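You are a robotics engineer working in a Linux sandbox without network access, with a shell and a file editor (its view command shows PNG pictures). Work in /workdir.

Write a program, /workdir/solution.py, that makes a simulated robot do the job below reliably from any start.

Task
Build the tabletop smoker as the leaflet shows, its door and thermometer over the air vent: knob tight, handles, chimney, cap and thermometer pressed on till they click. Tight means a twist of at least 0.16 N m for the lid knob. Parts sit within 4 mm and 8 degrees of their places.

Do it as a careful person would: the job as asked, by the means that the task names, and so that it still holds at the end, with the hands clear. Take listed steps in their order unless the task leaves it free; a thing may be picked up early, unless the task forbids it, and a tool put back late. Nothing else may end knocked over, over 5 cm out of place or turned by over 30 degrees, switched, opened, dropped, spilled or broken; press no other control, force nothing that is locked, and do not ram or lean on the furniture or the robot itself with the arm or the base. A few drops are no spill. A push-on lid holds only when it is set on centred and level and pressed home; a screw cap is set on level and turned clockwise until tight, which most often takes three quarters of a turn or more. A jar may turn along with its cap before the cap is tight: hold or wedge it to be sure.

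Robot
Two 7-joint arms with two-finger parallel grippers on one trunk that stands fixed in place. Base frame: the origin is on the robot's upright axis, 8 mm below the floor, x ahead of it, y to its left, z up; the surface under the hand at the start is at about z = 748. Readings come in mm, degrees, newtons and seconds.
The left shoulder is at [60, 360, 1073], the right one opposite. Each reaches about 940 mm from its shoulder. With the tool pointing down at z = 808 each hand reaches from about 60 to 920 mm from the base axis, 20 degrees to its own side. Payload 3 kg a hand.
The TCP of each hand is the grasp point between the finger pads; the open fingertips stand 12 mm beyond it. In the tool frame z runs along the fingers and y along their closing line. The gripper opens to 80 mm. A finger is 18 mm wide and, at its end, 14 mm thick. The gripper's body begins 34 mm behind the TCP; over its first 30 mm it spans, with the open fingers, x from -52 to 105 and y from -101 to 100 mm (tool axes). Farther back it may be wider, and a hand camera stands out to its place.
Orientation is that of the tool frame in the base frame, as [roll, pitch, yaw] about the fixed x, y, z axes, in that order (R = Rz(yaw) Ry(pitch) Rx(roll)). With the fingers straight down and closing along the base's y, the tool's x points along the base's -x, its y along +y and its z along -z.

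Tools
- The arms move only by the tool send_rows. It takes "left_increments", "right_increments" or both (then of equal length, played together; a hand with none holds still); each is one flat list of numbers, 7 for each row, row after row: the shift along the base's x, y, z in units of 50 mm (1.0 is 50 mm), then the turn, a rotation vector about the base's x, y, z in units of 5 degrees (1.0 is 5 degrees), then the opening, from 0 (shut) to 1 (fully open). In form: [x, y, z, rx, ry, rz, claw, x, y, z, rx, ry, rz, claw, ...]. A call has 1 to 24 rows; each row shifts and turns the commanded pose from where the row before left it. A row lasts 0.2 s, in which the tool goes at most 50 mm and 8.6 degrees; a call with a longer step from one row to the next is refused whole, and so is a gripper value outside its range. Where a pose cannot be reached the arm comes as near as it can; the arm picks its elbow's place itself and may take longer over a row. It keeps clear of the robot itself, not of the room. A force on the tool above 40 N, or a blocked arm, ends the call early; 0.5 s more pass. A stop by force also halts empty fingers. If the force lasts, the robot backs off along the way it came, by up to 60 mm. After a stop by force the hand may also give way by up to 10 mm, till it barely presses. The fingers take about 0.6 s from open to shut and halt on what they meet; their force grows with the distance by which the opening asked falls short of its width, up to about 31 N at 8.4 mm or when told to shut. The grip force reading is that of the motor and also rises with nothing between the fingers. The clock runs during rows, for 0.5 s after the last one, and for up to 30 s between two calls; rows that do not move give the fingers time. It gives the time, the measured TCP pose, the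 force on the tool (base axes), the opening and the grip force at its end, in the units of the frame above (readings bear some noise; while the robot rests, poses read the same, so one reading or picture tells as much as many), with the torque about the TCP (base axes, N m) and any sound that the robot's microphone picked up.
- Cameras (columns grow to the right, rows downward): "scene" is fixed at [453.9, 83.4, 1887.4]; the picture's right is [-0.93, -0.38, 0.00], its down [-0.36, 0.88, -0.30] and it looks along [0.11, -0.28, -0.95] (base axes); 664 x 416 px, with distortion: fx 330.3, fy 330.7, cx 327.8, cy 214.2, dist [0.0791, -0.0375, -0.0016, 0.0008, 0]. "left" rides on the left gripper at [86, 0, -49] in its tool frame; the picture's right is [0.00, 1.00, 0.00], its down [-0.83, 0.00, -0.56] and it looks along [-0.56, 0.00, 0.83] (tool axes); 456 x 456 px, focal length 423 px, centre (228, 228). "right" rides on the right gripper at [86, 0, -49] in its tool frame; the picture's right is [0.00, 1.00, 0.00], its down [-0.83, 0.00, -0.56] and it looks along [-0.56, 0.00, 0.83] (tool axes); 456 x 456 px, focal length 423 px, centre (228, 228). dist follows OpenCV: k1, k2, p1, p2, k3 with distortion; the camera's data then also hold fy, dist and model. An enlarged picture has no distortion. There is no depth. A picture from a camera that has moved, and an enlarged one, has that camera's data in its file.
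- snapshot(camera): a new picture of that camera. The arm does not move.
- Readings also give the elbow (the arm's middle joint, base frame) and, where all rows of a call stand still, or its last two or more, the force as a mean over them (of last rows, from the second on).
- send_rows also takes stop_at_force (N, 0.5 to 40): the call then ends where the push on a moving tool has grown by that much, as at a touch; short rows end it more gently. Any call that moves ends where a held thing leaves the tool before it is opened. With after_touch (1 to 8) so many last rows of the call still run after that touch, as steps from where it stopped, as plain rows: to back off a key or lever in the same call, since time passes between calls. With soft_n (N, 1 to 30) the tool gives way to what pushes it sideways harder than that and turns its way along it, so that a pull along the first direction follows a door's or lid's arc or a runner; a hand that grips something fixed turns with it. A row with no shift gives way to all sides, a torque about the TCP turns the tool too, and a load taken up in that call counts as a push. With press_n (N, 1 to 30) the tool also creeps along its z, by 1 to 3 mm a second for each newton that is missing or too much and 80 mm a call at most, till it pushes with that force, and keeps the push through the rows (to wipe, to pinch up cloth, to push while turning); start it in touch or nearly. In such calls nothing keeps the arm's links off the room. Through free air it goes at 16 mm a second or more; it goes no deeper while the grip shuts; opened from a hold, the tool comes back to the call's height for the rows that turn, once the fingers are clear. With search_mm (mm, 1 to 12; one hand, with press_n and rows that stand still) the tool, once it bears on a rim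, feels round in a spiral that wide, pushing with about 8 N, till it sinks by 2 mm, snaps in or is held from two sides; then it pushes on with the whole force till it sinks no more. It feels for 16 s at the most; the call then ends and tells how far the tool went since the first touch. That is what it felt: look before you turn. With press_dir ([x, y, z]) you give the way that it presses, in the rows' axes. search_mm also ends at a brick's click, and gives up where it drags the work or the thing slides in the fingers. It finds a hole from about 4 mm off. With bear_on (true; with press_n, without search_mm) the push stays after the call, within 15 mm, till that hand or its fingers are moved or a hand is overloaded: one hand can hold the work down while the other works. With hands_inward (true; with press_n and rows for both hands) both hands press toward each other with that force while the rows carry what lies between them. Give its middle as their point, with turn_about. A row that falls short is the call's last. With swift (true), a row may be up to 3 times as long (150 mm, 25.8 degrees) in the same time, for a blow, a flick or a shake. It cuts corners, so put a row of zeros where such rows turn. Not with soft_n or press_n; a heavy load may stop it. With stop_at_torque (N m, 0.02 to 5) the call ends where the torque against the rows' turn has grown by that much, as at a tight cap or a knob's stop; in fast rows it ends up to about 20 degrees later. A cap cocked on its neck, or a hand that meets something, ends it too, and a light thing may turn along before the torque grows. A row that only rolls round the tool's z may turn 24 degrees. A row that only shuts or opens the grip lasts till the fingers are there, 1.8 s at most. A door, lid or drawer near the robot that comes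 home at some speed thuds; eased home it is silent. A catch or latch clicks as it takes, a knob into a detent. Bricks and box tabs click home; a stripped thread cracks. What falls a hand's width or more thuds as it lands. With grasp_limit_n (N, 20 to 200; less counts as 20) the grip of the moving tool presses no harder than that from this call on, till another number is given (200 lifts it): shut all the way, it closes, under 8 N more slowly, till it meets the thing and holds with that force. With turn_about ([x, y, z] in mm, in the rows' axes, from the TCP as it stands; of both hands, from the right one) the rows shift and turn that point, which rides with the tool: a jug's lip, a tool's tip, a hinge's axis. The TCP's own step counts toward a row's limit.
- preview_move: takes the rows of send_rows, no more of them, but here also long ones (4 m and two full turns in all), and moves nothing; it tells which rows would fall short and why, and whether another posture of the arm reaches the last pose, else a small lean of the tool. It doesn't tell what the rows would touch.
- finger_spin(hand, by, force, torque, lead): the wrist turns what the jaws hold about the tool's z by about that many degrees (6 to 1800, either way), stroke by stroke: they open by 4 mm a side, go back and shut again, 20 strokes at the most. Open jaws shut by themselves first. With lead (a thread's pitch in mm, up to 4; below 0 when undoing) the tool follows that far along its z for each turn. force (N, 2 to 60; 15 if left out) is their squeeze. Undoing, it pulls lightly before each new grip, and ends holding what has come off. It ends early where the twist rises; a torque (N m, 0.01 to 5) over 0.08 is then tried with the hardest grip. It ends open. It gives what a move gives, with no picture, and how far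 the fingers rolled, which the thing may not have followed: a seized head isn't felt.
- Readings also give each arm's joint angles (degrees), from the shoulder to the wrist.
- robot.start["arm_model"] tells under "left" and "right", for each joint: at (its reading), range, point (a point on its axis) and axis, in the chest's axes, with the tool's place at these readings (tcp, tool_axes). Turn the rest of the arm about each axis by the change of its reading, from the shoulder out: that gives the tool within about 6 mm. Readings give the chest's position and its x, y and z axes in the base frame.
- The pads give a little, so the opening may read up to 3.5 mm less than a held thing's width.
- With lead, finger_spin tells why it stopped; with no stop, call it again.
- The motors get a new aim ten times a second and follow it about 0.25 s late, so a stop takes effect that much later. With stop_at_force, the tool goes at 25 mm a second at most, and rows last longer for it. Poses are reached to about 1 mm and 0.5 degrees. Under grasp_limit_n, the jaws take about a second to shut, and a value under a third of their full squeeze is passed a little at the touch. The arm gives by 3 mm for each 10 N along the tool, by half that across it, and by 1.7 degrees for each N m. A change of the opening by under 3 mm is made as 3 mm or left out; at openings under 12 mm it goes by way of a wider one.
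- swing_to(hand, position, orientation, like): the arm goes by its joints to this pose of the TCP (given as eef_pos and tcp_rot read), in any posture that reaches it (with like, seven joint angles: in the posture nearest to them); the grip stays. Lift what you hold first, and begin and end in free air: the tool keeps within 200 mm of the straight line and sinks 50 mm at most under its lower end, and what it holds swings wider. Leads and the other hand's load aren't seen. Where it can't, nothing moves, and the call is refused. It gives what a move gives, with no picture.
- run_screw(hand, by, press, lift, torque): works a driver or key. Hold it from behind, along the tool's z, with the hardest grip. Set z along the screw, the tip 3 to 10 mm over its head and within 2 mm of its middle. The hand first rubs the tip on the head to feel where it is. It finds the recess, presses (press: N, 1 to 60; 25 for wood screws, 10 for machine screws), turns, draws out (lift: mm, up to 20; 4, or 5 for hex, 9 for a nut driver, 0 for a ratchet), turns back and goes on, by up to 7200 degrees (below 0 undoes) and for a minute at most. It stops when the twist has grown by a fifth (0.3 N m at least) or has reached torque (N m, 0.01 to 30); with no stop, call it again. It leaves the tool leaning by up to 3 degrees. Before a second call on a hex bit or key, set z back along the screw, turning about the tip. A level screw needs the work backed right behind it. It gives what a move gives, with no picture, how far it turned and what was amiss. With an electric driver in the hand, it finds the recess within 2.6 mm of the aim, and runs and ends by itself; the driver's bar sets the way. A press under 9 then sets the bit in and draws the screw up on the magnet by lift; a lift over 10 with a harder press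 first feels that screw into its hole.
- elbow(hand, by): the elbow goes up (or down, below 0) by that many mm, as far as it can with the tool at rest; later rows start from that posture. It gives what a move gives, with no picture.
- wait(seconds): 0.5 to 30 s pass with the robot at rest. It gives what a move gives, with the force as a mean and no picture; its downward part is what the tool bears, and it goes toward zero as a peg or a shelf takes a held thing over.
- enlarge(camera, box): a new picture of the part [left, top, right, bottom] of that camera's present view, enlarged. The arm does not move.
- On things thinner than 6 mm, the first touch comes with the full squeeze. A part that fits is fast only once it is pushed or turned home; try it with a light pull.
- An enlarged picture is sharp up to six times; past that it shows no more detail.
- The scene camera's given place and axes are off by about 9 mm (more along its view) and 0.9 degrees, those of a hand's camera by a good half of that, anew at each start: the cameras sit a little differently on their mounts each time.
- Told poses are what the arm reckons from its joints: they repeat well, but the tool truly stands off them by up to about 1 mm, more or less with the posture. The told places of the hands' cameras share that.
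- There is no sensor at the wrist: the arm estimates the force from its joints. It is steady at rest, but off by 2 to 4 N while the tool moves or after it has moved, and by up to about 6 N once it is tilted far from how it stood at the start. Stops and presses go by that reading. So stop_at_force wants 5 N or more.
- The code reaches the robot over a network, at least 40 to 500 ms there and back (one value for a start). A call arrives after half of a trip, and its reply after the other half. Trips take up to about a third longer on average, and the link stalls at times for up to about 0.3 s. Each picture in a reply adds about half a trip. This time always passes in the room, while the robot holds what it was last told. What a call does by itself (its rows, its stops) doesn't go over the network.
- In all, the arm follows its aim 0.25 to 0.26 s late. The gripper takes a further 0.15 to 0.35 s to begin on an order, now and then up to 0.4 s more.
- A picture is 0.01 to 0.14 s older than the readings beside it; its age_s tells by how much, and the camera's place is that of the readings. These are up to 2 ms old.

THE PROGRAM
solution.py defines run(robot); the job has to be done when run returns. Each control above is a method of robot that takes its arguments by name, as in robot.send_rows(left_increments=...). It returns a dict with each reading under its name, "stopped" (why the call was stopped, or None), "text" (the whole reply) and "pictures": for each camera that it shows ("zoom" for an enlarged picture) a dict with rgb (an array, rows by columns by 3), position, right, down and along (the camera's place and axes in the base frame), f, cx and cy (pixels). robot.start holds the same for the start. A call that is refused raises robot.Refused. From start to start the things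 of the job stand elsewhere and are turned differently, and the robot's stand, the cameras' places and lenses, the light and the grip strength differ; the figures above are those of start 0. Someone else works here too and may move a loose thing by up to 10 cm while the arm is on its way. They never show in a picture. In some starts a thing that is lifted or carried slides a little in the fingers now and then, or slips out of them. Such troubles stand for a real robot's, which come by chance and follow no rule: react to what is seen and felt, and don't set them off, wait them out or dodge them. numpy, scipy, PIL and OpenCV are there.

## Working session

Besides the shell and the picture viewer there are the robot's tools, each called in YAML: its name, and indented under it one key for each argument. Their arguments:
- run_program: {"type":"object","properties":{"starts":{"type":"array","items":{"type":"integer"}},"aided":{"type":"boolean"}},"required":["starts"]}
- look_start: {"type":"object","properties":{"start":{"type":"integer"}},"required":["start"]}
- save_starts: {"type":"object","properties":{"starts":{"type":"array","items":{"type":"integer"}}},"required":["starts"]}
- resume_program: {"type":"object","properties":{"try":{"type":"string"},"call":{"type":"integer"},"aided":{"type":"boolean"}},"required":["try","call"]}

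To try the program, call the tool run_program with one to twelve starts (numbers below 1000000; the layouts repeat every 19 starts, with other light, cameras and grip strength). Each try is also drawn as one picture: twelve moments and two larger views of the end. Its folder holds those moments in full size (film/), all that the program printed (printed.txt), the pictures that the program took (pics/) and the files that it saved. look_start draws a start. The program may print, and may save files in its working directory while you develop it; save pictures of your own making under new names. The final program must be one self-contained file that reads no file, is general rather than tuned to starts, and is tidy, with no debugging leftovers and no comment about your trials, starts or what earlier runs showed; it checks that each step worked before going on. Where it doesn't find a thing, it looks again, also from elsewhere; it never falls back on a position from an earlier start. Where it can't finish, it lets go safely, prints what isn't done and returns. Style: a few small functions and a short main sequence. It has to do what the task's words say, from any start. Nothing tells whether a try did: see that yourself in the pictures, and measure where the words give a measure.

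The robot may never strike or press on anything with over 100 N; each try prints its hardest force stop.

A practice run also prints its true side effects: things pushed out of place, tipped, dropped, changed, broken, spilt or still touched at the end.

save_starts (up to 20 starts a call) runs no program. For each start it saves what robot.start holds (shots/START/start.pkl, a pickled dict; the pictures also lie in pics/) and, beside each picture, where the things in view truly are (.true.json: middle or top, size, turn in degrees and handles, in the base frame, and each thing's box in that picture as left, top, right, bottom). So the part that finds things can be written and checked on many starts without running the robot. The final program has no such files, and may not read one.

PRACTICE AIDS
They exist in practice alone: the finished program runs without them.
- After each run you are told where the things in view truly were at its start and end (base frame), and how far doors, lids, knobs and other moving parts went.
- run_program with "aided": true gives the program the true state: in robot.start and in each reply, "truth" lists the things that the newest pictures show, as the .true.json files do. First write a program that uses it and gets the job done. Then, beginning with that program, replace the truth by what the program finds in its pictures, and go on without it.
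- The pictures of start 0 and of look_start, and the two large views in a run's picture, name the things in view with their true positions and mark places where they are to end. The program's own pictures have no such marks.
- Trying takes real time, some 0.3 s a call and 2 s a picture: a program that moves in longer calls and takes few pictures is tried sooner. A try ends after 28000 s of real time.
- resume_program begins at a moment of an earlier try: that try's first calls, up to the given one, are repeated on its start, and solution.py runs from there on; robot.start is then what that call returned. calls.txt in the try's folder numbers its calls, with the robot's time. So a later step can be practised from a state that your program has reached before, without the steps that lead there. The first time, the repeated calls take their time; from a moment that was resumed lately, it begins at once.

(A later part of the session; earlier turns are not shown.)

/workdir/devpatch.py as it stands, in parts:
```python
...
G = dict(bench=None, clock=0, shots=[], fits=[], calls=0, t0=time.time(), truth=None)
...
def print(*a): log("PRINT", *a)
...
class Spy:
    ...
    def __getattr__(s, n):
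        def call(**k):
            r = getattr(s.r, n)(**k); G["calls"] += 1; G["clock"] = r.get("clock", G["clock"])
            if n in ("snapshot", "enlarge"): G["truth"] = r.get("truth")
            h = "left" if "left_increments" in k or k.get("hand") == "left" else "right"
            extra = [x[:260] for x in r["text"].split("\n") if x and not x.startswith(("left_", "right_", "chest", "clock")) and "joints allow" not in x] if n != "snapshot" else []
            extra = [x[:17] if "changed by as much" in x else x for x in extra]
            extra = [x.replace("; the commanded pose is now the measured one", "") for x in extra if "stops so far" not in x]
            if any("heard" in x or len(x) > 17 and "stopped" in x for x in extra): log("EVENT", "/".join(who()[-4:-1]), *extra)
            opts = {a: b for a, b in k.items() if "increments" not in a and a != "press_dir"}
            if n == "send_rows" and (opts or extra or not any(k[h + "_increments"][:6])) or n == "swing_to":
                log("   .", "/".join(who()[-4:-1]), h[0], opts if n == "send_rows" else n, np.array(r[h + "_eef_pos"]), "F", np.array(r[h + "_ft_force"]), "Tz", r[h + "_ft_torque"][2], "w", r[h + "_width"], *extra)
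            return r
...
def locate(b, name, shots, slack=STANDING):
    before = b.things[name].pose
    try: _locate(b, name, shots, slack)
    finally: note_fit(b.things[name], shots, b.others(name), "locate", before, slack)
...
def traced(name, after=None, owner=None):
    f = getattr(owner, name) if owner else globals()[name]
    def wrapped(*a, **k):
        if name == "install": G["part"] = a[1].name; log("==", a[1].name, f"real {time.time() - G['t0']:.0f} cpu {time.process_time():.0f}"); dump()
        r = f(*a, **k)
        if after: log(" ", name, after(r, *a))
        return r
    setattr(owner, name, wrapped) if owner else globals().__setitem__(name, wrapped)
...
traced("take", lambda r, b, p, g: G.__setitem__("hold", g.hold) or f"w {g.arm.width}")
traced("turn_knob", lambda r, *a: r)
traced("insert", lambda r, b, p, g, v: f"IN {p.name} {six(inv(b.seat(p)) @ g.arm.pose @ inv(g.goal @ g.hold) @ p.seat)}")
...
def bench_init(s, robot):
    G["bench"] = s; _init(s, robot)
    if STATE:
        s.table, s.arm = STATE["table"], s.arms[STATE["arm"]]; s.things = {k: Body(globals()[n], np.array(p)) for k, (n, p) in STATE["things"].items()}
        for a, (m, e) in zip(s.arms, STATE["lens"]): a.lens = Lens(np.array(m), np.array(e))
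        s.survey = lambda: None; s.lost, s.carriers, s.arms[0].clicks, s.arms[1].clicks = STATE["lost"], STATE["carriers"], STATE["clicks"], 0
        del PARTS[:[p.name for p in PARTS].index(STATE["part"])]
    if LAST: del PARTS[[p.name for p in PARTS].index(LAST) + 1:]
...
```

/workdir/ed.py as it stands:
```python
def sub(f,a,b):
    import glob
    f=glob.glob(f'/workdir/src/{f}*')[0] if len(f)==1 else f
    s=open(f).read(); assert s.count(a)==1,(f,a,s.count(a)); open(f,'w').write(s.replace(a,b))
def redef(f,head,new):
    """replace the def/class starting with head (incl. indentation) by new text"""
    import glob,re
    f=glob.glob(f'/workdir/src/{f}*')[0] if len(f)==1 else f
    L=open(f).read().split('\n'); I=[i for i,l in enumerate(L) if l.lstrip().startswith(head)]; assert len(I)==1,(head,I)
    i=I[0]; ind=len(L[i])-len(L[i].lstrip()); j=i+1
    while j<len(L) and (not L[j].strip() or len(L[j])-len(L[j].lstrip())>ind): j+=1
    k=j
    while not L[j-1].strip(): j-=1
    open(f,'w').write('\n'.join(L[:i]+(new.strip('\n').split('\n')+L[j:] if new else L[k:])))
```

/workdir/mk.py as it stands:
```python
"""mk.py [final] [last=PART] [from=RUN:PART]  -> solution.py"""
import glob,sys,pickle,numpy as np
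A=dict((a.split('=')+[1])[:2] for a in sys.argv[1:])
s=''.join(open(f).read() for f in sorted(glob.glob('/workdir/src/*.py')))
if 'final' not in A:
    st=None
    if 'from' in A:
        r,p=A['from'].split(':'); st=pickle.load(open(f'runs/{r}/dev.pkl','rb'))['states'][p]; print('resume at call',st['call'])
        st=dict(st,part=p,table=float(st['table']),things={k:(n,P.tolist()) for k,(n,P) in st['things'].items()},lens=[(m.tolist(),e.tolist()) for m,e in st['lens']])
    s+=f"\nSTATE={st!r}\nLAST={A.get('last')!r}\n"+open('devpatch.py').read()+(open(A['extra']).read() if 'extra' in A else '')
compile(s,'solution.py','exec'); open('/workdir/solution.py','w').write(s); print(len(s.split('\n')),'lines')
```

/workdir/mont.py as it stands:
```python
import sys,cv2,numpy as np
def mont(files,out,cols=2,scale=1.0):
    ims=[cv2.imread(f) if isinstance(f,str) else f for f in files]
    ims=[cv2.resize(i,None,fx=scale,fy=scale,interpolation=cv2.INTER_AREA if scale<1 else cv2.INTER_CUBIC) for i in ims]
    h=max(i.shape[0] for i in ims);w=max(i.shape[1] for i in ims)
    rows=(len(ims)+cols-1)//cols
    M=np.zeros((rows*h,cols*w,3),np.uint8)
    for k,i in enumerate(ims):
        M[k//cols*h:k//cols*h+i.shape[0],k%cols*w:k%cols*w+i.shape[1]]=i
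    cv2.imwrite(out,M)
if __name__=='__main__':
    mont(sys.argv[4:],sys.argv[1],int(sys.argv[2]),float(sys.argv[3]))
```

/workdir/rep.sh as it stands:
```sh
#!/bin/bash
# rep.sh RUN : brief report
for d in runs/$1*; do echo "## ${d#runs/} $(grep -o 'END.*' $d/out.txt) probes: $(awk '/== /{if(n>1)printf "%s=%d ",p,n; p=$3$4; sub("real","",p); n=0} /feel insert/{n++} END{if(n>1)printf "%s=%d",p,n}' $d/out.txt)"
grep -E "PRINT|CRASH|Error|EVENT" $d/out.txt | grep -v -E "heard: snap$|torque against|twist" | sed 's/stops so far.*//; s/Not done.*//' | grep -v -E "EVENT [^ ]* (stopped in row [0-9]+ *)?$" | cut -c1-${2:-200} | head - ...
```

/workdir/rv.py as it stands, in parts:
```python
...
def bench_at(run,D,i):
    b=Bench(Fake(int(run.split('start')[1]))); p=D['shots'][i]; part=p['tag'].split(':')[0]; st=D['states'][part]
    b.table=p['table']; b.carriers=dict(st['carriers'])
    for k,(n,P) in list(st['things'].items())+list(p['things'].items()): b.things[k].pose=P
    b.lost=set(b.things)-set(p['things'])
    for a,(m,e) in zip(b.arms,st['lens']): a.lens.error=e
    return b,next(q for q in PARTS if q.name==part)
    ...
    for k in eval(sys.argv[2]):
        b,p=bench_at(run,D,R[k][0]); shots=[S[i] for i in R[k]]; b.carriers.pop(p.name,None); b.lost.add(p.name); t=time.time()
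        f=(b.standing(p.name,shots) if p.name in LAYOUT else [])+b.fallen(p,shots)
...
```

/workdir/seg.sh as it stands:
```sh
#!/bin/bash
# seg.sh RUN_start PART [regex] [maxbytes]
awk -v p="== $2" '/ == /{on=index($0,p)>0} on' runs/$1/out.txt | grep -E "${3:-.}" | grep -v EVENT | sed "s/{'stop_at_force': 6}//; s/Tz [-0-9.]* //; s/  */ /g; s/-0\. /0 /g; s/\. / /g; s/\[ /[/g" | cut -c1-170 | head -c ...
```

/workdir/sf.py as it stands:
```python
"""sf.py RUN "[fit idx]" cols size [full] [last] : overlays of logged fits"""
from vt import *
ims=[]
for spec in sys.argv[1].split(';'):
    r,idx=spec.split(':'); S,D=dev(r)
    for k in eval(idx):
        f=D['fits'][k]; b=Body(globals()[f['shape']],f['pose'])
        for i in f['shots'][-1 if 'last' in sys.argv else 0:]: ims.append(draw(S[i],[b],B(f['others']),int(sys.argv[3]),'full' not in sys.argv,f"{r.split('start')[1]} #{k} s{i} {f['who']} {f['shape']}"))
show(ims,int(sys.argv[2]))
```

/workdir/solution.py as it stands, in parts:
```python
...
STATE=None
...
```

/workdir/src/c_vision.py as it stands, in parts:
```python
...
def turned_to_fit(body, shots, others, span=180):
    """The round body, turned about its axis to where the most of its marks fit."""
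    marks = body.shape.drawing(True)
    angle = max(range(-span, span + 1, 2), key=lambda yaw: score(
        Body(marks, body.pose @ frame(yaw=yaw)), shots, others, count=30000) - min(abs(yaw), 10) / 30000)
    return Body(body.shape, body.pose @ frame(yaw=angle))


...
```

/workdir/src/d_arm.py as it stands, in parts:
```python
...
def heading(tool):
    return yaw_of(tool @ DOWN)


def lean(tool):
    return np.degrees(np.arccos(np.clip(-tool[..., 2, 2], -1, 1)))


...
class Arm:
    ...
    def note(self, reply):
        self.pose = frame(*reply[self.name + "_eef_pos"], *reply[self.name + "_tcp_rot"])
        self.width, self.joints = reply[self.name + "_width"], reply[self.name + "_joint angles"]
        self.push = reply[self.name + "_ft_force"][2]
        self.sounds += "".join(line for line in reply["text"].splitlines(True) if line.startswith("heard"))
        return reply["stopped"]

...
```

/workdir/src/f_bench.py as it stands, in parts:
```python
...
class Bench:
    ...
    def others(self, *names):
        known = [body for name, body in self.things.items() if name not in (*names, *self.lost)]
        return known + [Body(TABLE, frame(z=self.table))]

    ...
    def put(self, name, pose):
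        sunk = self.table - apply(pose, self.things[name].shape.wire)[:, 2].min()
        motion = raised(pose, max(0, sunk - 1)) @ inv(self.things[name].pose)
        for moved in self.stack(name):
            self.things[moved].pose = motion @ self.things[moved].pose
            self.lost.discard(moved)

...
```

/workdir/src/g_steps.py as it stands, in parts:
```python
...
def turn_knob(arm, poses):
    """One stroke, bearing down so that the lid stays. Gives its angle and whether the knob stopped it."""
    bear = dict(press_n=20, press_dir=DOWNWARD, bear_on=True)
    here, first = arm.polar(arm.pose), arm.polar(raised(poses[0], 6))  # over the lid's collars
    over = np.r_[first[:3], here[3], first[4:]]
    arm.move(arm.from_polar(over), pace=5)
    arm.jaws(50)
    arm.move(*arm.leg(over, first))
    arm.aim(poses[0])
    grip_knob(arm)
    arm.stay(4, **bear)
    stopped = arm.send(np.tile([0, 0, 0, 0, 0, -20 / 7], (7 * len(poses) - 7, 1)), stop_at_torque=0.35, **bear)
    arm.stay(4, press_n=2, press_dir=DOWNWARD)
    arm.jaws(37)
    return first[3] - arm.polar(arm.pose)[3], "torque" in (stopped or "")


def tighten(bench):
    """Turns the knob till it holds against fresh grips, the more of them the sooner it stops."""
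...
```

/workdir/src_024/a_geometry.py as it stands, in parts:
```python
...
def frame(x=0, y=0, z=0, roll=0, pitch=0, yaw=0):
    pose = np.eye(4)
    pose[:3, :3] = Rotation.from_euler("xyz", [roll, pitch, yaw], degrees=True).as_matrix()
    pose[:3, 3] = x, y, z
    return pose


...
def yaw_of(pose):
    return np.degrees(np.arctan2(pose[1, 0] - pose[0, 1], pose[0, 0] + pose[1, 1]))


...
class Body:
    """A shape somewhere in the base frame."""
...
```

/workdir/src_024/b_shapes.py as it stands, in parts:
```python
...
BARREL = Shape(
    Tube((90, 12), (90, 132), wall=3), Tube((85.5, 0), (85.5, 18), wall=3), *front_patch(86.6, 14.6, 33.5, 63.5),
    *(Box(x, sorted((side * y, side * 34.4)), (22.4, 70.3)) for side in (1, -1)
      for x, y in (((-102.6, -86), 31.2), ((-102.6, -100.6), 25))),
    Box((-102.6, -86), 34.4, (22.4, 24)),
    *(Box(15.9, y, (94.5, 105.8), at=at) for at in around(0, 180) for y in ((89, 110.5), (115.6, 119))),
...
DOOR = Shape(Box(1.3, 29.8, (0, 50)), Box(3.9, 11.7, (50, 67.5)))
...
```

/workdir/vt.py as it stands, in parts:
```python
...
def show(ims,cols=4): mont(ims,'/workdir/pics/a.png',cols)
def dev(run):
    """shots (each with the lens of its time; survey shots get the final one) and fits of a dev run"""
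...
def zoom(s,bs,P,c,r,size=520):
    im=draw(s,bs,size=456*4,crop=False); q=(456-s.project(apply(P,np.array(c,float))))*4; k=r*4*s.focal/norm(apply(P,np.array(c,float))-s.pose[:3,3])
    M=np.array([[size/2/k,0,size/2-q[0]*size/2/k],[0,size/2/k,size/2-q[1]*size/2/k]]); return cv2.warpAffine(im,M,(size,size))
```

```bash
cd /workdir && export OMP_NUM_THREADS=1 OPENBLAS_NUM_THREADS=1 && python3 - <<'E'
from ed import *
sub('devpatch.py','s.arms[0].clicks, s.arms[1].clicks = STATE["lost"], STATE["carriers"], STATE["clicks"], 0','s.arms[0].sounds = STATE["lost"], STATE["carriers"], STATE["clicks"] * "snap"')
sub('devpatch.py','''            r = getattr(s.r, n)(**k);''','''            assert G["clock"] < 3300, "practice time cap"
            r = getattr(s.r, n)(**k);''')
sub('devpatch.py','traced("turn_knob", lambda r, *a: r)','''traced("turn_knob", lambda r, *a: (round(r[0]), r[1]))
traced("review", lambda r, b, n: f"FOUND {n} {b.things[n].middle} tilt {180 - lean(b.things[n].pose):.0f}", Bench)''')
E
cat > fk.py <<'E'
from rv import *
class Sim(Fake):
    def __init__(s,n): super().__init__(n); s.st=dict(s.start,stopped=None); s.n=0
    def send_rows(s,**k):
        h='left' if 'left_increments' in k else 'right'; P=frame(*s.st[h+'_eef_pos'],*s.st[h+'_tcp_rot'])
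        for r in np.reshape(k[h+'_increments'],(-1,7)):
            assert norm(r[:3])<=1 and norm(r[3:6])*5<=8.6 and 0<=r[6]<=1,r
            P[:3,3]+=r[:3]*50; P[:3,:3]=Rotation.from_rotvec(r[3:6]*5,degrees=True).as_matrix()@P[:3,:3]
        s.n+='stop_at_torque' in k
        s.st.update({h+'_eef_pos':P[:3,3],h+'_tcp_rot':Rotation.from_matrix(P[:3,:3]).as_euler('xyz',degrees=True),h+'_width':max(30,r[6]*80),'stopped':'torque' if s.n>22 and 'stop_at_torque' in k else None})
        if 4<s.n<7: print(len(k[h+'_increments'])//7,P[:3,3],round(heading(P)),r[6]*80)
        return s.st
import rv; rv.Fake=Sim
S,D=dev('024_start9'); b,p=bench_at('024_start9',D,113); b.face=lambda n:S[114]
tighten(b); print(b.arm.robot.n)
b.put("lid", turned_to_fit(b.things["lid"], [S[114]], b.others("lid")).pose); b.locate('lid',[S[114]]); print(yaw_of(b.things['lid'].pose))
E
python3 fk.py; python3 rv.py 024_start1 "[2]" | tail -8 | head -4; python3 mk.py
```

```text
2 [ 697.05  137.27 1040.2 ] 156 0.0
4 [ 697.05  137.27 1040.2 ] 156 0.0
3 [ 697.05  137.27 1040.2 ] 156 37.0
2 [ 697.05  137.27 1046.2 ] 156 37.0
3 [ 697.05  137.27 1046.2 ] 156 50.0
24 [ 697.05  137.27 1046.2 ] -25 50.0
13 [ 697.05  137.27 1046.2 ] 76 50.0
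1 [ 697.05  137.27 1040.2 ] 76 50.0
3 [ 697.05  137.27 1040.2 ] 76 0.0
4 [ 697.05  137.27 1040.2 ] 76 0.0
24 [ 697.05  137.27 1040.2 ] 7 0.0
   0.29 old 0.01 [531. 416. 763.] t91
   0.28 old 0.01 [531. 416. 763.] t89
   0.27 old 0.01 [531. 416. 763.] t89
   0.24 old 0.21 [446. 604. 791.] t12
1566 linesTraceback (most recent call last):
  File "/workdir/fk.py", line 15, in <module>
    tighten(b); print(b.arm.robot.n)
    ~~~~~~~^^^
  File "<string>", line 1399, in tighten
vt.Trouble: the knob does not get tight
```

```bash
cd /workdir && export OMP_NUM_THREADS=1 OPENBLAS_NUM_THREADS=1 && sed -i "s/for r in np.reshape(k\[h+'_increments'\],(-1,7)):/for r in np.reshape(k[h+'_increments'],(-1,7))[:2 if s.n>21 and 'stop_at_torque' in k else 99]:/; s/if 4<s.n<7/if 0/" fk.py && sed -i "s/b.lost.add(p.name); t=time/b.lost.add(p.name); b.first_shots=old; t=time/" rv.py && python3 fk.py; python3 rv.py 024_start12 "[3]" | tail -9 | head -4;  python3 rv.py 024_start7 "[7]" | tail -5
```

```text
25
39.72878476624415
3 knob 35 [[387.0, 292.0, 750.0], [387.0, 292.0, 750.0]]
   0.33 old -0.02 [386. 292. 751.] t89
   0.31 old -0.02 [386. 292. 751.] t89
   0.24 old 0.01 [393. 295. 755.] t174
7 lid 12 [[745.0, -77.0, 997.0], [745.0, -77.0, 997.0]]
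   0.59 old -0.01 [744. -77. 998.] t0
   0.54 old -0.01 [744. -77. 998.] t0
   0.2 old 0.18 [ 967. -724.  786.] t0
  seat 0.51 [744. -77. 998.] t0 {'grate': np.float64(-3.9)}
```

run_program:
  starts: [22,23,24,29,30,34,35,36]
  aided: false

```text
start 22: the program ran to its end; ended at 1756 s after 931 calls; force stops 0; side effects: none; picture: runs/025_start22/film.png
truly, at the start (base frame, mm): fire bowl middle [735.0, 59.0, 792.0], turned -70.0 degrees; charcoal basket middle [540.0, 161.0, 763.0], turned -62.0 degrees; hickory chunk middle [523.0, 15.0, 760.0], turned -78.0 degrees; smoker barrel middle [729.0, 331.0, 808.0], turned -50.0 degrees; fire door middle [636.0, -242.0, 786.0], turned -70.0 degrees; water pan middle [735.0, -442.0, 774.0], turned -51.0 degrees; cooking grate middle [467.0, 372.0, 755.0], turned -60.0 degrees; smoker lid middle [808.0, -158.0, 777.0], turned -59.0 degrees; side handle middle [904.0, -326.0, 764.0], turned -55.0 degrees; side handle middle [933.0, -367.0, 764.0], turned -55.0 degrees; lid knob middle [680.0, -319.0, 759.0], turned -39.0 degrees; chimney middle [593.0, -117.0, 782.0], turned -70.0 degrees; chimney cap middle [612.0, -171.0, 766.0], turned -70.0 degrees; lid thermometer middle [573.0, -60.0, 778.0], turned -70.0 degrees; parts stand middle [608.0, -159.0, 765.0], turned -70.0 degrees; hopper middle [379.0, 558.0, 779.0], turned -70.0 degrees
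truly, at the end (base frame, mm): fire bowl middle [736.0, 59.0, 792.0], turned -70.0 degrees; smoker barrel middle [727.0, 57.0, 896.0], turned -73.0 degrees; fire door middle [639.0, 31.0, 888.0], turned -73.0 degrees; smoker lid middle [734.0, 58.0, 989.0], turned -73.0 degrees; side handle middle [699.0, 166.0, 939.0], turned -72.0 degrees; side handle middle [766.0, -49.0, 939.0], turned -73.0 degrees; lid knob middle [734.0, 58.0, 1027.0], turned -34.0 degrees; chimney middle [777.0, 71.0, 1040.0], turned -59.0 degrees; chimney cap middle [777.0, 71.0, 1074.0], turned -26.0 degrees; lid thermometer middle [690.0, 44.0, 1008.0], turned -60.0 degrees; hopper middle [379.0, 558.0, 779.0], turned -70.0 degrees; skin spout middle [522.0, 591.0, 792.0], turned 98.0 degrees; cone screen middle [482.0, 704.0, 793.0], turned 83.0 degrees

start 23: the program ran to its end; ended at 1908 s after 889 calls; force stops 0; side effects: none; picture: runs/025_start23/film.png
truly, at the start (base frame, mm): fire bowl middle [753.0, 32.0, 785.0], turned -81.0 degrees; charcoal basket middle [554.0, 167.0, 756.0], turned -86.0 degrees; hickory chunk middle [517.0, 25.0, 753.0], turned 19.0 degrees; smoker barrel middle [724.0, 286.0, 801.0], turned -81.0 degrees; fire door middle [597.0, -219.0, 779.0], turned -81.0 degrees; water pan middle [764.0, -495.0, 767.0], turned 131.0 degrees; cooking grate middle [545.0, 388.0, 748.0], turned -71.0 degrees; smoker lid middle [806.0, -187.0, 770.0], turned -81.0 degrees; side handle middle [870.0, -324.0, 758.0], turned -68.0 degrees; side handle middle [889.0, -370.0, 758.0], turned -68.0 degrees; chimney middle [577.0, -88.0, 775.0], turned -81.0 degrees; chimney cap middle [586.0, -144.0, 759.0], turned -81.0 degrees; lid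 thermometer middle [568.0, -28.0, 771.0], turned -81.0 degrees; parts stand middle [584.0, -132.0, 758.0], turned -81.0 degrees; handle rest middle [879.0, -347.0, 745.0], turned -68.0 degrees
truly, at the end (base frame, mm): fire bowl middle [757.0, 33.0, 785.0], turned -82.0 degrees; charcoal basket middle [756.0, 32.0, 796.0], turned -78.0 degrees; hickory chunk middle [758.0, 31.0, 796.0], turned 15.0 degrees; smoker barrel middle [748.0, 30.0, 889.0], turned -77.0 degrees; fire door middle [730.0, 287.0, 739.0], turned -45.0 degrees; water pan middle [764.0, -495.0, 767.0], turned 131.0 degrees; cooking grate middle [545.0, 388.0, 748.0], turned -71.0 degrees; smoker lid middle [806.0, -187.0, 770.0], turned -81.0 degrees; side handle middle [870.0, -324.0, 758.0], turned -68.0 degrees; side handle middle [889.0, -370.0, 758.0], turned -68.0 degrees; chimney middle [577.0, -88.0, 775.0], turned -81.0 degrees; chimney cap middle [587.0, -144.0, 759.0], turned -81.0 degrees; lid thermometer middle [568.0, -28.0, 771.0], turned -81.0 degrees; hopper middle [493.0, 587.0, 772.0], turned -81.0 degrees

start 24: the program ran to its end; ended at 1783 s after 925 calls; force stops 0; side effects: none; picture: runs/025_start24/film.png
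truly, at the start (base frame, mm): fire bowl middle [725.0, 119.0, 789.0], turned -67.0 degrees; charcoal basket middle [499.0, 231.0, 761.0], turned -75.0 degrees; hickory chunk middle [494.0, 46.0, 758.0], turned 154.0 degrees; smoker barrel middle [656.0, 360.0, 806.0], turned -75.0 degrees; fire door middle [597.0, -183.0, 784.0], turned -78.0 degrees; water pan middle [714.0, -393.0, 772.0], turned 87.0 degrees; cooking grate middle [469.0, 446.0, 753.0], turned -65.0 degrees; smoker lid middle [783.0, -102.0, 775.0], turned -75.0 degrees; side handle middle [912.0, -258.0, 762.0], turned -81.0 degrees; side handle middle [920.0, -308.0, 762.0], turned -81.0 degrees; lid knob middle [767.0, -230.0, 757.0], turned -50.0 degrees; chimney middle [571.0, -53.0, 780.0], turned -78.0 degrees; chimney cap middle [583.0, -109.0, 764.0], turned -78.0 degrees; lid thermometer middle [559.0, 6.0, 776.0], turned -78.0 degrees; parts stand middle [580.0, -97.0, 763.0], turned -78.0 degrees; hopper middle [397.0, 639.0, 777.0], turned -75.0 degrees
truly, at the end (base frame, mm): fire bowl middle [726.0, 119.0, 789.0], turned -67.0 degrees; smoker barrel middle [718.0, 116.0, 894.0], turned -67.0 degrees; fire door middle [635.0, 81.0, 886.0], turned -67.0 degrees; smoker lid middle [722.0, 119.0, 987.0], turned -65.0 degrees; side handle middle [679.0, 222.0, 936.0], turned -67.0 degrees; side handle middle [768.0, 15.0, 936.0], turned -66.0 degrees; lid knob middle [722.0, 119.0, 1025.0], turned -70.0 degrees; chimney middle [763.0, 138.0, 1038.0], turned -64.0 degrees; chimney cap middle [763.0, 138.0, 1072.0], turned -39.0 degrees; lid thermometer middle [681.0, 99.0, 1006.0], turned -124.0 degrees; hopper middle [397.0, 639.0, 777.0], turned -75.0 degrees; skin spout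 middle [542.0, 659.0, 790.0], turned 93.0 degrees

start 29: the program ran to its end; ended at 1560 s after 831 calls; force stops 0; side effects: none; picture: runs/025_start29/film.png
truly, at the start (base frame, mm): fire bowl middle [740.0, 60.0, 787.0], turned -80.0 degrees; charcoal basket middle [598.0, 215.0, 758.0], turned -51.0 degrees; hickory chunk middle [495.0, 119.0, 755.0], turned -12.0 degrees; smoker barrel middle [846.0, 302.0, 803.0], turned -60.0 degrees; fire door middle [595.0, -224.0, 781.0], turned -80.0 degrees; water pan middle [681.0, -417.0, 769.0], turned -116.0 degrees; cooking grate middle [543.0, 410.0, 750.0], turned -72.0 degrees; smoker lid middle [794.0, -159.0, 772.0], turned -80.0 degrees; side handle middle [916.0, -298.0, 760.0], turned -102.0 degrees; side handle middle [906.0, -347.0, 760.0], turned -102.0 degrees; lid knob middle [737.0, -262.0, 754.0], turned -84.0 degrees; chimney middle [573.0, -93.0, 777.0], turned -80.0 degrees; chimney cap middle [583.0, -149.0, 761.0], turned -80.0 degrees; lid thermometer middle [563.0, -34.0, 773.0], turned -80.0 degrees; parts stand middle [581.0, -137.0, 760.0], turned -80.0 degrees; skin spout middle [622.0, 622.0, 787.0], turned 88.0 degrees
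truly, at the end (base frame, mm): fire bowl middle [740.0, 60.0, 787.0], turned -81.0 degrees; smoker barrel middle [732.0, 57.0, 891.0], turned -81.0 degrees; fire door middle [642.0, 42.0, 883.0], turned -81.0 degrees; smoker lid middle [736.0, 58.0, 984.0], turned -80.0 degrees; side handle middle [720.0, 170.0, 934.0], turned -82.0 degrees; side handle middle [755.0, -54.0, 934.0], turned -81.0 degrees; lid knob middle [736.0, 58.0, 1022.0], turned -104.0 degrees; chimney middle [781.0, 65.0, 1035.0], turned -64.0 degrees; chimney cap middle [781.0, 65.0, 1070.0], turned -21.0 degrees; lid thermometer middle [691.0, 50.0, 1003.0], turned -81.0 degrees; hopper middle [477.0, 615.0, 774.0], turned -80.0 degrees

start 30: the program ran to its end; ended at 1539 s after 832 calls; force stops 0; side effects: none; picture: runs/025_start30/film.png
truly, at the start (base frame, mm): fire bowl middle [700.0, -161.0, 795.0], turned -115.0 degrees; charcoal basket middle [673.0, 61.0, 767.0], turned -105.0 degrees; hickory chunk middle [552.0, 78.0, 764.0], turned 171.0 degrees; smoker barrel middle [888.0, 29.0, 812.0], turned -104.0 degrees; fire door middle [420.0, -295.0, 790.0], turned -115.0 degrees; water pan middle [384.0, -529.0, 778.0], turned -151.0 degrees; cooking grate middle [727.0, 251.0, 759.0], turned -105.0 degrees; smoker lid middle [613.0, -375.0, 781.0], turned -111.0 degrees; side handle middle [621.0, -558.0, 768.0], turned -99.0 degrees; side handle middle [614.0, -607.0, 768.0], turned -99.0 degrees; lid knob middle [326.0, -391.0, 763.0], turned 36.0 degrees; chimney middle [477.0, -176.0, 786.0], turned -115.0 degrees; chimney cap middle [453.0, -228.0, 770.0], turned -115.0 degrees; lid thermometer middle [504.0, -122.0, 782.0], turned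 -115.0 degrees; parts stand middle [458.0, -217.0, 769.0], turned -115.0 degrees; handle rest middle [617.0, -583.0, 756.0], turned -99.0 degrees
truly, at the end (base frame, mm): fire bowl middle [701.0, -161.0, 795.0], turned -115.0 degrees; smoker barrel middle [693.0, -157.0, 900.0], turned -114.0 degrees; fire door middle [609.0, -120.0, 892.0], turned -114.0 degrees; smoker lid middle [697.0, -158.0, 993.0], turned -114.0 degrees; side handle middle [745.0, -57.0, 942.0], turned -114.0 degrees; side handle middle [651.0, -262.0, 942.0], turned -116.0 degrees; lid knob middle [697.0, -158.0, 1031.0], turned 114.0 degrees; chimney middle [738.0, -177.0, 1044.0], turned -115.0 degrees; chimney cap middle [738.0, -177.0, 1078.0], turned -115.0 degrees; lid thermometer middle [655.0, -140.0, 1012.0], turned -101.0 degrees

start 34: the program ran to its end; ended at 2569 s after 1175 calls; force stops 1, the hardest at 60 N; side effects: none; picture: runs/025_start34/film.png
truly, at the start (base frame, mm): fire bowl middle [789.0, -62.0, 788.0], turned -113.0 degrees; charcoal basket middle [704.0, 129.0, 759.0], turned -93.0 degrees; hickory chunk middle [597.0, 52.0, 756.0], turned -142.0 degrees; smoker barrel middle [899.0, 168.0, 804.0], turned -113.0 degrees; fire door middle [516.0, -207.0, 782.0], turned -115.0 degrees; water pan middle [491.0, -366.0, 770.0], turned -159.0 degrees; cooking grate middle [821.0, 336.0, 751.0], turned -101.0 degrees; smoker lid middle [716.0, -276.0, 773.0], turned -113.0 degrees; side handle middle [718.0, -438.0, 761.0], turned -112.0 degrees; side handle middle [699.0, -484.0, 761.0], turned -112.0 degrees; chimney middle [574.0, -88.0, 778.0], turned -115.0 degrees; chimney cap middle [550.0, -139.0, 762.0], turned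 -115.0 degrees; lid thermometer middle [600.0, -33.0, 774.0], turned -115.0 degrees; parts stand middle [555.0, -128.0, 761.0], turned -115.0 degrees; handle rest middle [709.0, -461.0, 748.0], turned -112.0 degrees
truly, at the end (base frame, mm): fire bowl middle [792.0, -64.0, 788.0], turned -112.0 degrees; smoker barrel middle [784.0, -61.0, 892.0], turned -111.0 degrees; fire door middle [699.0, -29.0, 885.0], turned 69.0 degrees; smoker lid middle [791.0, -63.0, 985.0], turned -112.0 degrees; side handle middle [830.0, 42.0, 935.0], turned -111.0 degrees; side handle middle [749.0, -168.0, 935.0], turned -111.0 degrees; lid knob middle [791.0, -63.0, 1024.0], turned 150.0 degrees; chimney middle [832.0, -80.0, 1037.0], turned -143.0 degrees; chimney cap middle [832.0, -80.0, 1071.0], turned -173.0 degrees; lid thermometer middle [748.0, -45.0, 1005.0], turned -113.0 degrees

start 35: the program ran to its end; ended at 1529 s after 837 calls; force stops 0; side effects: none; picture: runs/025_start35/film.png
truly, at the start (base frame, mm): fire bowl middle [738.0, 48.0, 794.0], turned -81.0 degrees; charcoal basket middle [569.0, 216.0, 765.0], turned -66.0 degrees; hickory chunk middle [487.0, 135.0, 762.0], turned 52.0 degrees; smoker barrel middle [840.0, 236.0, 810.0], turned -59.0 degrees; fire door middle [579.0, -201.0, 788.0], turned -81.0 degrees; water pan middle [643.0, -409.0, 776.0], turned 64.0 degrees; cooking grate middle [535.0, 406.0, 757.0], turned -71.0 degrees; smoker lid middle [789.0, -172.0, 779.0], turned -81.0 degrees; side handle middle [829.0, -350.0, 767.0], turned -56.0 degrees; side handle middle [857.0, -392.0, 767.0], turned -56.0 degrees; lid knob middle [900.0, -300.0, 761.0], turned -120.0 degrees; chimney middle [561.0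, -70.0, 784.0], turned -81.0 degrees; lid thermometer middle [553.0, -10.0, 780.0], turned -81.0 degrees; parts stand middle [567.0, -115.0, 767.0], turned -81.0 degrees; handle rest middle [843.0, -371.0, 754.0], turned -56.0 degrees
truly, at the end (base frame, mm): fire bowl middle [739.0, 47.0, 794.0], turned -82.0 degrees; smoker barrel middle [730.0, 44.0, 898.0], turned -83.0 degrees; fire door middle [640.0, 33.0, 890.0], turned -84.0 degrees; smoker lid middle [736.0, 45.0, 991.0], turned -80.0 degrees; side handle middle [722.0, 157.0, 941.0], turned -82.0 degrees; side handle middle [749.0, -67.0, 941.0], turned -83.0 degrees; lid knob middle [736.0, 45.0, 1030.0], turned -61.0 degrees; chimney middle [780.0, 53.0, 1042.0], turned -110.0 degrees; chimney cap middle [780.0, 53.0, 1077.0], turned -64.0 degrees; lid thermometer middle [691.0, 37.0, 1011.0], turned -67.0 degrees; hopper middle [485.0, 606.0, 781.0], turned -81.0 degrees

start 36: the program ran to its end; ended at 2088 s after 1075 calls; force stops 0; side effects: none; picture: runs/025_start36/film.png
truly, at the start (base frame, mm): fire bowl middle [766.0, 57.0, 793.0], turned -71.0 degrees; charcoal basket middle [519.0, 151.0, 764.0], turned -76.0 degrees; hickory chunk middle [503.0, 31.0, 761.0], turned -69.0 degrees; smoker barrel middle [678.0, 277.0, 809.0], turned -76.0 degrees; fire door middle [613.0, -208.0, 787.0], turned -80.0 degrees; water pan middle [667.0, -487.0, 775.0], turned -68.0 degrees; cooking grate middle [493.0, 366.0, 756.0], turned -66.0 degrees; smoker lid middle [749.0, -195.0, 778.0], turned -48.0 degrees; side handle middle [918.0, -347.0, 765.0], turned -90.0 degrees; side handle middle [917.0, -397.0, 765.0], turned -90.0 degrees; lid knob middle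 [840.0, -461.0, 760.0], turned -37.0 degrees; chimney middle [592.0, -77.0, 783.0], turned -80.0 degrees; chimney cap middle [601.0, -133.0, 767.0], turned -80.0 degrees; lid thermometer middle [582.0, -17.0, 779.0], turned -80.0 degrees; parts stand middle [599.0, -121.0, 766.0], turned -80.0 degrees; skin spout middle [570.0, 578.0, 793.0], turned 92.0 degrees
truly, at the end (base frame, mm): fire bowl middle [770.0, 56.0, 793.0], turned -72.0 degrees; smoker barrel middle [760.0, 53.0, 897.0], turned -72.0 degrees; fire door middle [673.0, 25.0, 889.0], turned -72.0 degrees; smoker lid middle [765.0, 55.0, 990.0], turned -69.0 degrees; side handle middle [730.0, 162.0, 940.0], turned -72.0 degrees; side handle middle [800.0, -53.0, 940.0], turned -72.0 degrees; lid knob middle [765.0, 55.0, 1028.0], turned -27.0 degrees; chimney middle [807.0, 71.0, 1041.0], turned -99.0 degrees; chimney cap middle [807.0, 71.0, 1075.0], turned -70.0 degrees; lid thermometer middle [722.0, 39.0, 1009.0], turned -114.0 degrees; hopper middle [425.0, 561.0, 780.0], turned -76.0 degrees; skin spout middle [570.0, 578.0, 793.0], turned 92.0 degrees; cone screen middle [542.0, 695.0, 794.0], turned 77.0 degrees
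```

```bash
cd /workdir && cp -r src src_025 && sed -i 's/torque against|twist/torque grew|twist/' rep.sh && ./rep.sh 025 170 14 | head -c 6000
```

```text
## 025_start22 END real 3156 cpu 298 rss 548 probes: door=3 
1361|726 EVENT travel/move/follow stopped in row 5 (left hand): the held thing left the tool
1364|728 PRINT chimney: the left hand was stopped: stopped in row 5 (left hand): the held thing left the tool; the commanded pose is now the measured one
1749|929 PRINT The smoker is built.
## 025_start23 END real 2724 cpu 413 rss 597 probes: door=8
168|69 PRINT basket: the basket is not where it was expected
760|398 PRINT door: something is in the way of the right hand
965|486 PRINT door: the door had to be set down for another grasp
1154|567 PRINT door: something is in the way of the left hand
1339|647 PRINT door: something is in the way of the left hand
1522|727 PRINT door: something is in the way of the left hand
1709|807 PRINT door: something is in the way of the left hand
1900|887 PRINT door: something is in the way of the left hand
1900|887 PRINT Stopped: the door could not be fitted. 
## 025_start24 END real 3112 cpu 314 rss 492 probes: 
838|442 PRINT grate: the grate is not where it was expected
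1778|924 PRINT The smoker is built.
## 025_start29 END real 2884 cpu 278 rss 400 probes: 
1553|829 PRINT The smoker is built.
## 025_start30 END real 2849 cpu 262 rss 416 probes: 
1533|830 PRINT The smoker is built.
## 025_start34 END real 3990 cpu 326 rss 541 probes: door=14 
518|241 EVENT insert/feel/follow stopped in row 3 (left hand): the force on the tool passed its limit at 60 N (the readings are from after the stop)
680|343 PRINT door: the door does not go into its seat
1484|688 PRINT lid: the lid is not where it was expected
2558|1172 PRINT The smoker is built.
## 025_start35 END real 2865 cpu 268 rss 416 probes: 
1522|835 PRINT The smoker is built.
## 025_start36 END real 3550 cpu 342 rss 511 probes: barrel=9 
391|200 PRINT barrel: the barrel does not sit right
1218|641 PRINT lid: the lid is not where it was expected
2082|1073 PRINT The smoker is built.
```

```bash
cd /workdir && for s in 23 34 22; do ./seg.sh 025_start$s door "fit#|feel ins|HOLD|ANCHOR|choose|IN |PRINT|FOUND|take" 2700; echo; echo; done
```

```text
574|281 choose_grasp right grip 0 tilt 18 lean 18/18 direct True j3 -2.4
592|287 fit#27 locate BARREL [63] by [-0.1 -0.3 -0.3 0 0 0.2] at [750.2 31.3 823.6 9.6] score [0.38]
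598|290 fit#28 locate DOOR [64] by [-0.1 0.1 0 0 0 1.1] at [596 -219.1 745.1 10.3] score [0.24]
610|297 fit#29 locate DOOR [64, 65] by [1.7 -0.2 -0.4 -0.1 -1.4 -1 ] at [597.7 -219.3 744.7 9.3] score [0.22, 0.38]
619|304  take/jaws/stay r {} [591 -220.1 809.7] F [-0.3 0.3 -1.6] w 23.4
621|305 take w 23.4
640|316 fit#30 host BARREL [63, 66, 68] by [-0.1 0.3 0.1 0 0 0 ] at [750.1 31.7 823.7 9.7] score [0.37, 0.36, 0.4]
640|316 fit#31 held DOOR [66, 67] by [0.6 0.3 1.2 0.5 -1.9 -0.2] at [655.1 15.4 968.8 9.6] score [0.36, 0.37]
640|316 ANCHOR [-0.3 0.8 0.8] angle -105
640|316 line_up HOLD door [0.7 0.2 1.2 0.2 -1.9 -0.2]
654|325 feel insert off [0.1 0 47.9]
665|335 fit#32 host BARREL [63, 69, 71] by [0.1 -0.4 0 0 0 0 ] at [750.3 31.2 823.7 9.7] score [0.38, 0.13, 0.17]
665|335 fit#33 held DOOR [69, 70] by [-6.3 0.2 1.1 -0.3 0.9 0 ] at [647.4 15.2 968.9 9.6] score [0.11, 0.35]
665|335 ANCHOR [-6 0.2 0.9] angle -105
665|335 line_up HOLD door [-5.5 1.5 2.1 0.1 -1 -0.2]
678|344 feel insert off [0.4 0 56.5]
685|350 feel insert off [0.4 0.3 48.5]
690|353 feel insert off [0 -0.2 48.4]
696|359 feel insert off [-0.3 0.2 51.2]
703|365 feel insert off [0.1 0.4 48.8]
709|370 feel insert off [-0.1 0.4 48.4]
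720|380 fit#34 host BARREL [63, 72, 74] by [0.1 0.2 -0.1 0 0 0 ] at [750.3 31.4 823.6 9.7] score [0.37, 0.07, 0.15]
720|380 fit#35 held DOOR [72, 73] by [-0.8 -0.9 0.2 -1 0.5 0.1] at [654 13.8 967.8 9.6] score [0.13, 0.36]
720|380 ANCHOR [-6.1 -0.4 0.7] angle -105
720|380 line_up HOLD door [-6.5 0.7 2.3 -0.8 -0.3 -0.1]
732|387 feel insert off [-0.3 0.2 56.9]
760|398 PRINT door: something is in the way of the right hand
879|461 review FOUND door [561.3 -225 750.3] tilt 109
879|461 choose_grasp left grip 2 tilt 90 lean 19/0 direct False j3 22.8
916|464 fit#36 locate DOOR [95] by [-0.3 0 -0.3 0 0 0.2] at [592.6 -220.4 760.7 8.2] score [0.36]
930|471 fit#37 locate DOOR [95, 96] by [0 0 -0.1 -1.3 0.5 0 ] at [592.6 -220.4 760.6 9.9] score [0.36, 0.32]
937|476  take/jaws/stay l {} [532.4 -229.6 753.5] F [-0.3 0.9 1.2] w 23.0
939|477 take w 23.0
965|486 PRINT door: the door had to be set down for another grasp
1085|550 review FOUND door [731.4 287.4 738.9] tilt 86
1085|550 choose_grasp left grip 2 tilt 54 lean 32/54 direct True j3 0.3
1132|557 fit#38 locate BARREL [117] by [6 1.5 0.3 0 0 -2.7] at [756.3 32.9 823.8 7 ] score [0.42]
1142|561 fit#39 locate DOOR [118] by [-0.6 -0.1 0 0 -0.1 -0.1] at [754.6 311.1 736.6 44.3] score [0.34]
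1154|567 PRINT door: something is in the way of the left hand
1277|631 

439|198 choose_grasp left grip 0 tilt 18 lean 18/18 direct True j3 22.6
446|201 fit#24 locate BARREL [40] by [0 0.1 -0.1 0 0 0 ] at [785.7 -62 826.7 -23.4] score [0.42]
453|204 fit#25 locate DOOR [41] by [-2.2 -0.6 -0.1 0 0 -3.9] at [513.9 -207 747.8 -29.3] score [0.23]
467|211 fit#26 locate DOOR [41, 42] by [2.5 -0.1 1.5 -1 -1.8 1.5] at [516.4 -207.1 749.4 -27.8] score [0.2, 0.41]
479|219  take/jaws/stay l {} [509.4 -203.9 814.2] F [1.1 -0.3 0.5] w 23.5
481|220 take w 23.5
504|233 fit#27 host BARREL [40, 43, 45] by [0 0 0 0 0 0.1] at [785.7 -62 826.7 -23.4] score [0.41, 0.39, 0.44]
504|233 fit#28 held DOOR [43, 44] by [1.5 -0.7 -0.4 -0.4 -1.2 2.7] at [698.4 -24.4 970.4 -20.4] score [0.41, 0.35]
504|233 ANCHOR [-0.1 -0.8 0.8] angle 119
504|233 line_up HOLD door [1.7 0 -0.4 0.1 -1.3 2.7]
522|243 feel insert off [0.9 -0.5 48 ]
535|253 fit#29 host BARREL [40, 46, 48] by [-0.1 0.1 0.1 0 0 -0.1] at [785.6 -61.9 826.9 -23.4] score [0.4, 0.15, 0.27]
535|253 fit#30 held DOOR [46, 47] by [-1.8 1.2 1.2 0.2 0 2 ] at [695.3 -21.9 971.6 -21.2] score [0.42, 0.22]
535|253 ANCHOR [-2.7 0.4 1.1] angle 122
535|253 line_up HOLD door [-0.5 0.3 0.7 0.3 -1.1 4.7]
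551|262 feel insert off [-0.2 -0.6 49.3]
560|268 feel insert off [0.2 -0.3 49.1]
568|274 feel insert off [-0.4 -0.1 49 ]
574|278 feel insert off [-0.8 0 49.3]
580|282 feel insert off [-0.2 -0.5 49.1]
588|288 feel insert off [-1 -0.3 49.1]
598|295 fit#31 host BARREL [40, 49, 51] by [0 0 0 0 0 0.] at [785.6 -61.9 826.8 -23.4] score [0.4, 0.14, 0.27]
598|295 fit#32 held DOOR [49, 50] by [-1.3 0.6 0.2 0 0.7 -0.4] at [695.3 -22 970.8 -23.7] score [0.4, 0.24]
598|295 ANCHOR [-3.1 0.7 1 ] angle 124
598|295 line_up HOLD door [-1.9 0.2 0.9 0 -0.5 4.3]
613|304 feel insert off [-0.5 0.6 55.1]
621|310 feel insert off [-0.3 0 49.2]
629|316 feel insert off [0.8 0.1 49.8]
638|322 feel insert off [1.1 0.6 49 ]
644|326 feel insert off [-0.1 0 49.1]
652|332 feel insert off [-0.3 -0.3 49.2]
680|343 PRINT door: the door does not go into its seat
818|407 review FOUND door [482.7 -181.6 748.6] tilt 100
818|407 choose_grasp left grip 2 tilt 54 lean 46/54 direct True j3 14.7
855|413 fit#33 locate BARREL [72] by [4.5 -2.6 -0.1 0 0 2.5] at [790.1 -64.5 826.8 -20.9] score [0.42]
866|417 fit#34 locate DOOR [73] by [-0.4 0.2 -0.3 0 0 -0.1] at [511.1 -197.9 753.9 -29.5] score [0.38]
882|425 fit#35 locate DOOR [73, 74] by [0.3 0.4 -1.1 0 0.6 0 ] at [511.4 -197.6 752.8 -29.2] score [0.38, 0.43]
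895|433  take/jaws/stay l {} [456.8 -165.8 754.7] F [1.2 0 0.3] w 23.4
897|434 take w 23.2
926|448 fit#36 host BARREL [72, 75, 77] by [-0.2 0.1 0.4 0 0.1 0 ] at [789.9 -64.4 827.1 -20.9] score [0.41, 0.47, 0.43]
926|448 fit#37 held DOOR [75, 76] by [-0.9 1

367|197 choose_grasp right grip 0 tilt 18 lean 18/18 direct True j3 0.6
384|203 fit#24 locate BARREL [40] by [0.1 -1.4 -0.1 0 0 0.1] at [733.9 57.3 829.8 19.2] score [0.42]
390|206 fit#25 locate DOOR [41] by [-0.4 -0.3 -0.1 0 -0.1 0.3] at [635.2 -243.3 751.6 20.6] score [0.28]
400|213 fit#26 locate DOOR [41, 42] by [2.5 0.1 0.2 0 -2.7 -1.1] at [637.7 -243.2 751.8 19.6] score [0.35, 0.4]
410|221  take/jaws/stay r {} [629.7 -245.6 816.4] F [1.6 0.8 0.8] w 23.2
411|222 take w 23.2
431|235 fit#27 host BARREL [40, 43, 45] by [0 -0.1 0 0 0 0 ] at [733.9 57.2 829.8 19.2] score [0.41, 0.39, 0.41]
431|235 fit#28 held DOOR [43, 44] by [-1.1 -0.3 -3.4 0.2 0.2 0.3] at [640.7 24.5 970.5 19.3] score [0.43, 0.37]
431|235 ANCHOR [0 -0.3 -0.2] angle -105
431|235 line_up HOLD door [-1.2 0 -3.4 0.3 0.1 0.3]
442|242 feel insert off [0 0.8 50.6]
452|252 fit#29 host BARREL [40, 46, 48] by [0 0.1 0.1 0 0 0 ] at [733.9 57.3 829.8 19.2] score [0.41, 0.38, 0.42]
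452|252 fit#30 held DOOR [46, 47] by [-0.2 0.3 0.1 0.1 -0.2 0.1] at [642.1 26.2 973.6 19.7] score [0.42, 0.35]
452|252 ANCHOR [0 -0.1 -0.2] angle -105
452|252 line_up HOLD door [-1.2 0.4 -3.3 0.3 -0.1 0.3]
464|261 feel insert off [-0.1 -0.1 51.1]
472|266 feel insert off [0 -0.5 2.6]
472|266 insert IN door [-0.7 0.5 0.6 -0.3 0.2 0 ]
484|272 fit#31 locate DOOR [49] by [0.4 0.5 0 0 0 1.2] at [642.8 25.9 853.9 20.4] score [0.34]
486|274 fit#32 locate BARREL [50] by [0.7 0 0.3 0 0 -0.1] at [734.6 57.3 830.1 19.1] score [0.44]
486|274 fit#33 locate DOOR [49] by [-0.9 -0.4 -0.1 -0.2 0.1 0.1] at [642.5 25.6 854 20.4] score [0.35]
```

```bash
cd /workdir && export OMP_NUM_THREADS=1 OPENBLAS_NUM_THREADS=1 && f(){ awk -F'|' -v a=$2 -v b=$3 '$1>=a && $1<=b' runs/025_start$1/out.txt | grep -E "  \. " | sed "s/{'stop_at_force': 6}//; s/  */ /g; s/stopped in//; s/(left hand)//; s/(the readings.*//" | cut -c1-150; echo; }; f 34 505 552; f 23 641 679; f 22 432 465; python3 sf.py "025_start23:[31];025_start34:[28];025_start22:[28]" 3 330 2>&1 | tail -3; python3 - <<'E'
from vt import *
ims=[]
for r,k in(('025_start23',31),('025_start34',28),('025_start22',28)):
    S,D=dev(r); f=D['fits'][k]; h=D['fits'][k-1]; bs=[Body(DOOR,f['pose']),Body(BARREL,h['pose'])]
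    ims+=[cv2.resize(zoom(S[i],bs,f['pose'],(0,0,10),55),(400,400)) for i in f['shots']]
show(ims[::2]+ims[1::2],3)
E
```

```text
513|237 . reach/feel/follow l [692. -21.5 968.7] F [1.6 0.9 0.7] Tz 0.08 w 23.5
518|241 . insert/feel/follow l [691.3 -20.8 969.9] F [ 0.4 -0.4 -0.4] Tz 0.09 w 23.5  row 3 : the force on the tool passed its limit at 60 N 
520|242 . insert/feel/follow l [691.9 -20.7 962.3] F [0.3 0.1 2.1] Tz 0.12 w 23.4  row 5 
522|243 . insert/feel/follow l [692. -21.2 962.2] F [1.6 0. 1.3] Tz 0.01 w 23.4  row 3 
526|244 . reach/feel/follow l [ 690.3 -21.1 1036.9] F [ 0.5 0.3 -1.6] Tz 0.17 w 23.4
544|257 . reach/feel/follow l [694.4 -21.3 967.9] F [ 1.3 -0.1 3.6] Tz 0.07 w 23.4
550|261 . insert/feel/follow l [694.1 -21.8 962.5] F [ 1. -0.3 1.6] Tz 0.08 w 23.4  row 5 
551|262 . insert/feel/follow l [694. -21.9 962.4] F [0.9 0. 1.8] Tz 0.1 w 23.4  row 3 

648|320 . reach/feel/follow r [650. 14.2 964.8] F [-1.3 0.7 -2. ] Tz -0.02 w 23.4  row 16
652|324 . insert/feel/follow r [650.1 14.7 957.4] F [-0.3 1.1 -1.4] Tz 0.03 w 23.4  row 3 
654|325 . insert/feel/follow r [650.2 14.6 957.4] F [-0.5 0.7 -1.2] Tz -0.04 w 23.4  row 3 
658|326 . reach/feel/follow r [ 650.5 14.4 1032.2] F [-1.1 0.2 -2.1] Tz -0.09 w 23.4
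673|339 . reach/feel/follow r [657. 13.3 964.8] F [-1.5 0.4 3. ] Tz 0.04 w 23.4
677|343 . insert/feel/follow r [657.4 13.6 964.9] F [-0.9 -1.2 1.3] Tz -0.05 w 23.4  row 3 
678|344 . insert/feel/follow r [657.3 13.7 964.9] F [ 0.9 0.9 -1.2] Tz -0.07 w 23.4  row 3 

436|237 . reach/feel/follow r [638.1 23.8 975.1] F [ 0.4 1.2 -0.5] Tz -0.03 w 23.0
440|241 . insert/feel/follow r [637.7 24.8 970.7] F [0.5 0.3 1.7] Tz 0.05 w 23.0  row 4 
442|242 . insert/feel/follow r [637.6 24.8 970.7] F [-0.2 0.3 0.8] Tz 0.05 w 23.0  row 3 
445|243 . reach/feel/follow r [ 637.9 23.3 1042.2] F [-0.9 1.3 -3. ] Tz -0.15 w 23.0
459|256 . reach/feel/follow r [640. 23.7 973.7] F [-0.7 -0.1 -1.5] Tz 0.0 w 23.0
463|260 . insert/feel/follow r [639.2 23.7 971.2] F [-1.4 0.5 -0.4] Tz -0.03 w 23.0  row 3 
464|261 . insert/feel/follow r [639.2 23.8 971.2] F [1.1 0. 0.7] Tz -0.05 w 23.0  row 3 
465|262 . reach/feel/follow r [637.4 24.3 973.4] F [-0.1 2.2 -0.5] Tz 0.01 w 23.0
```

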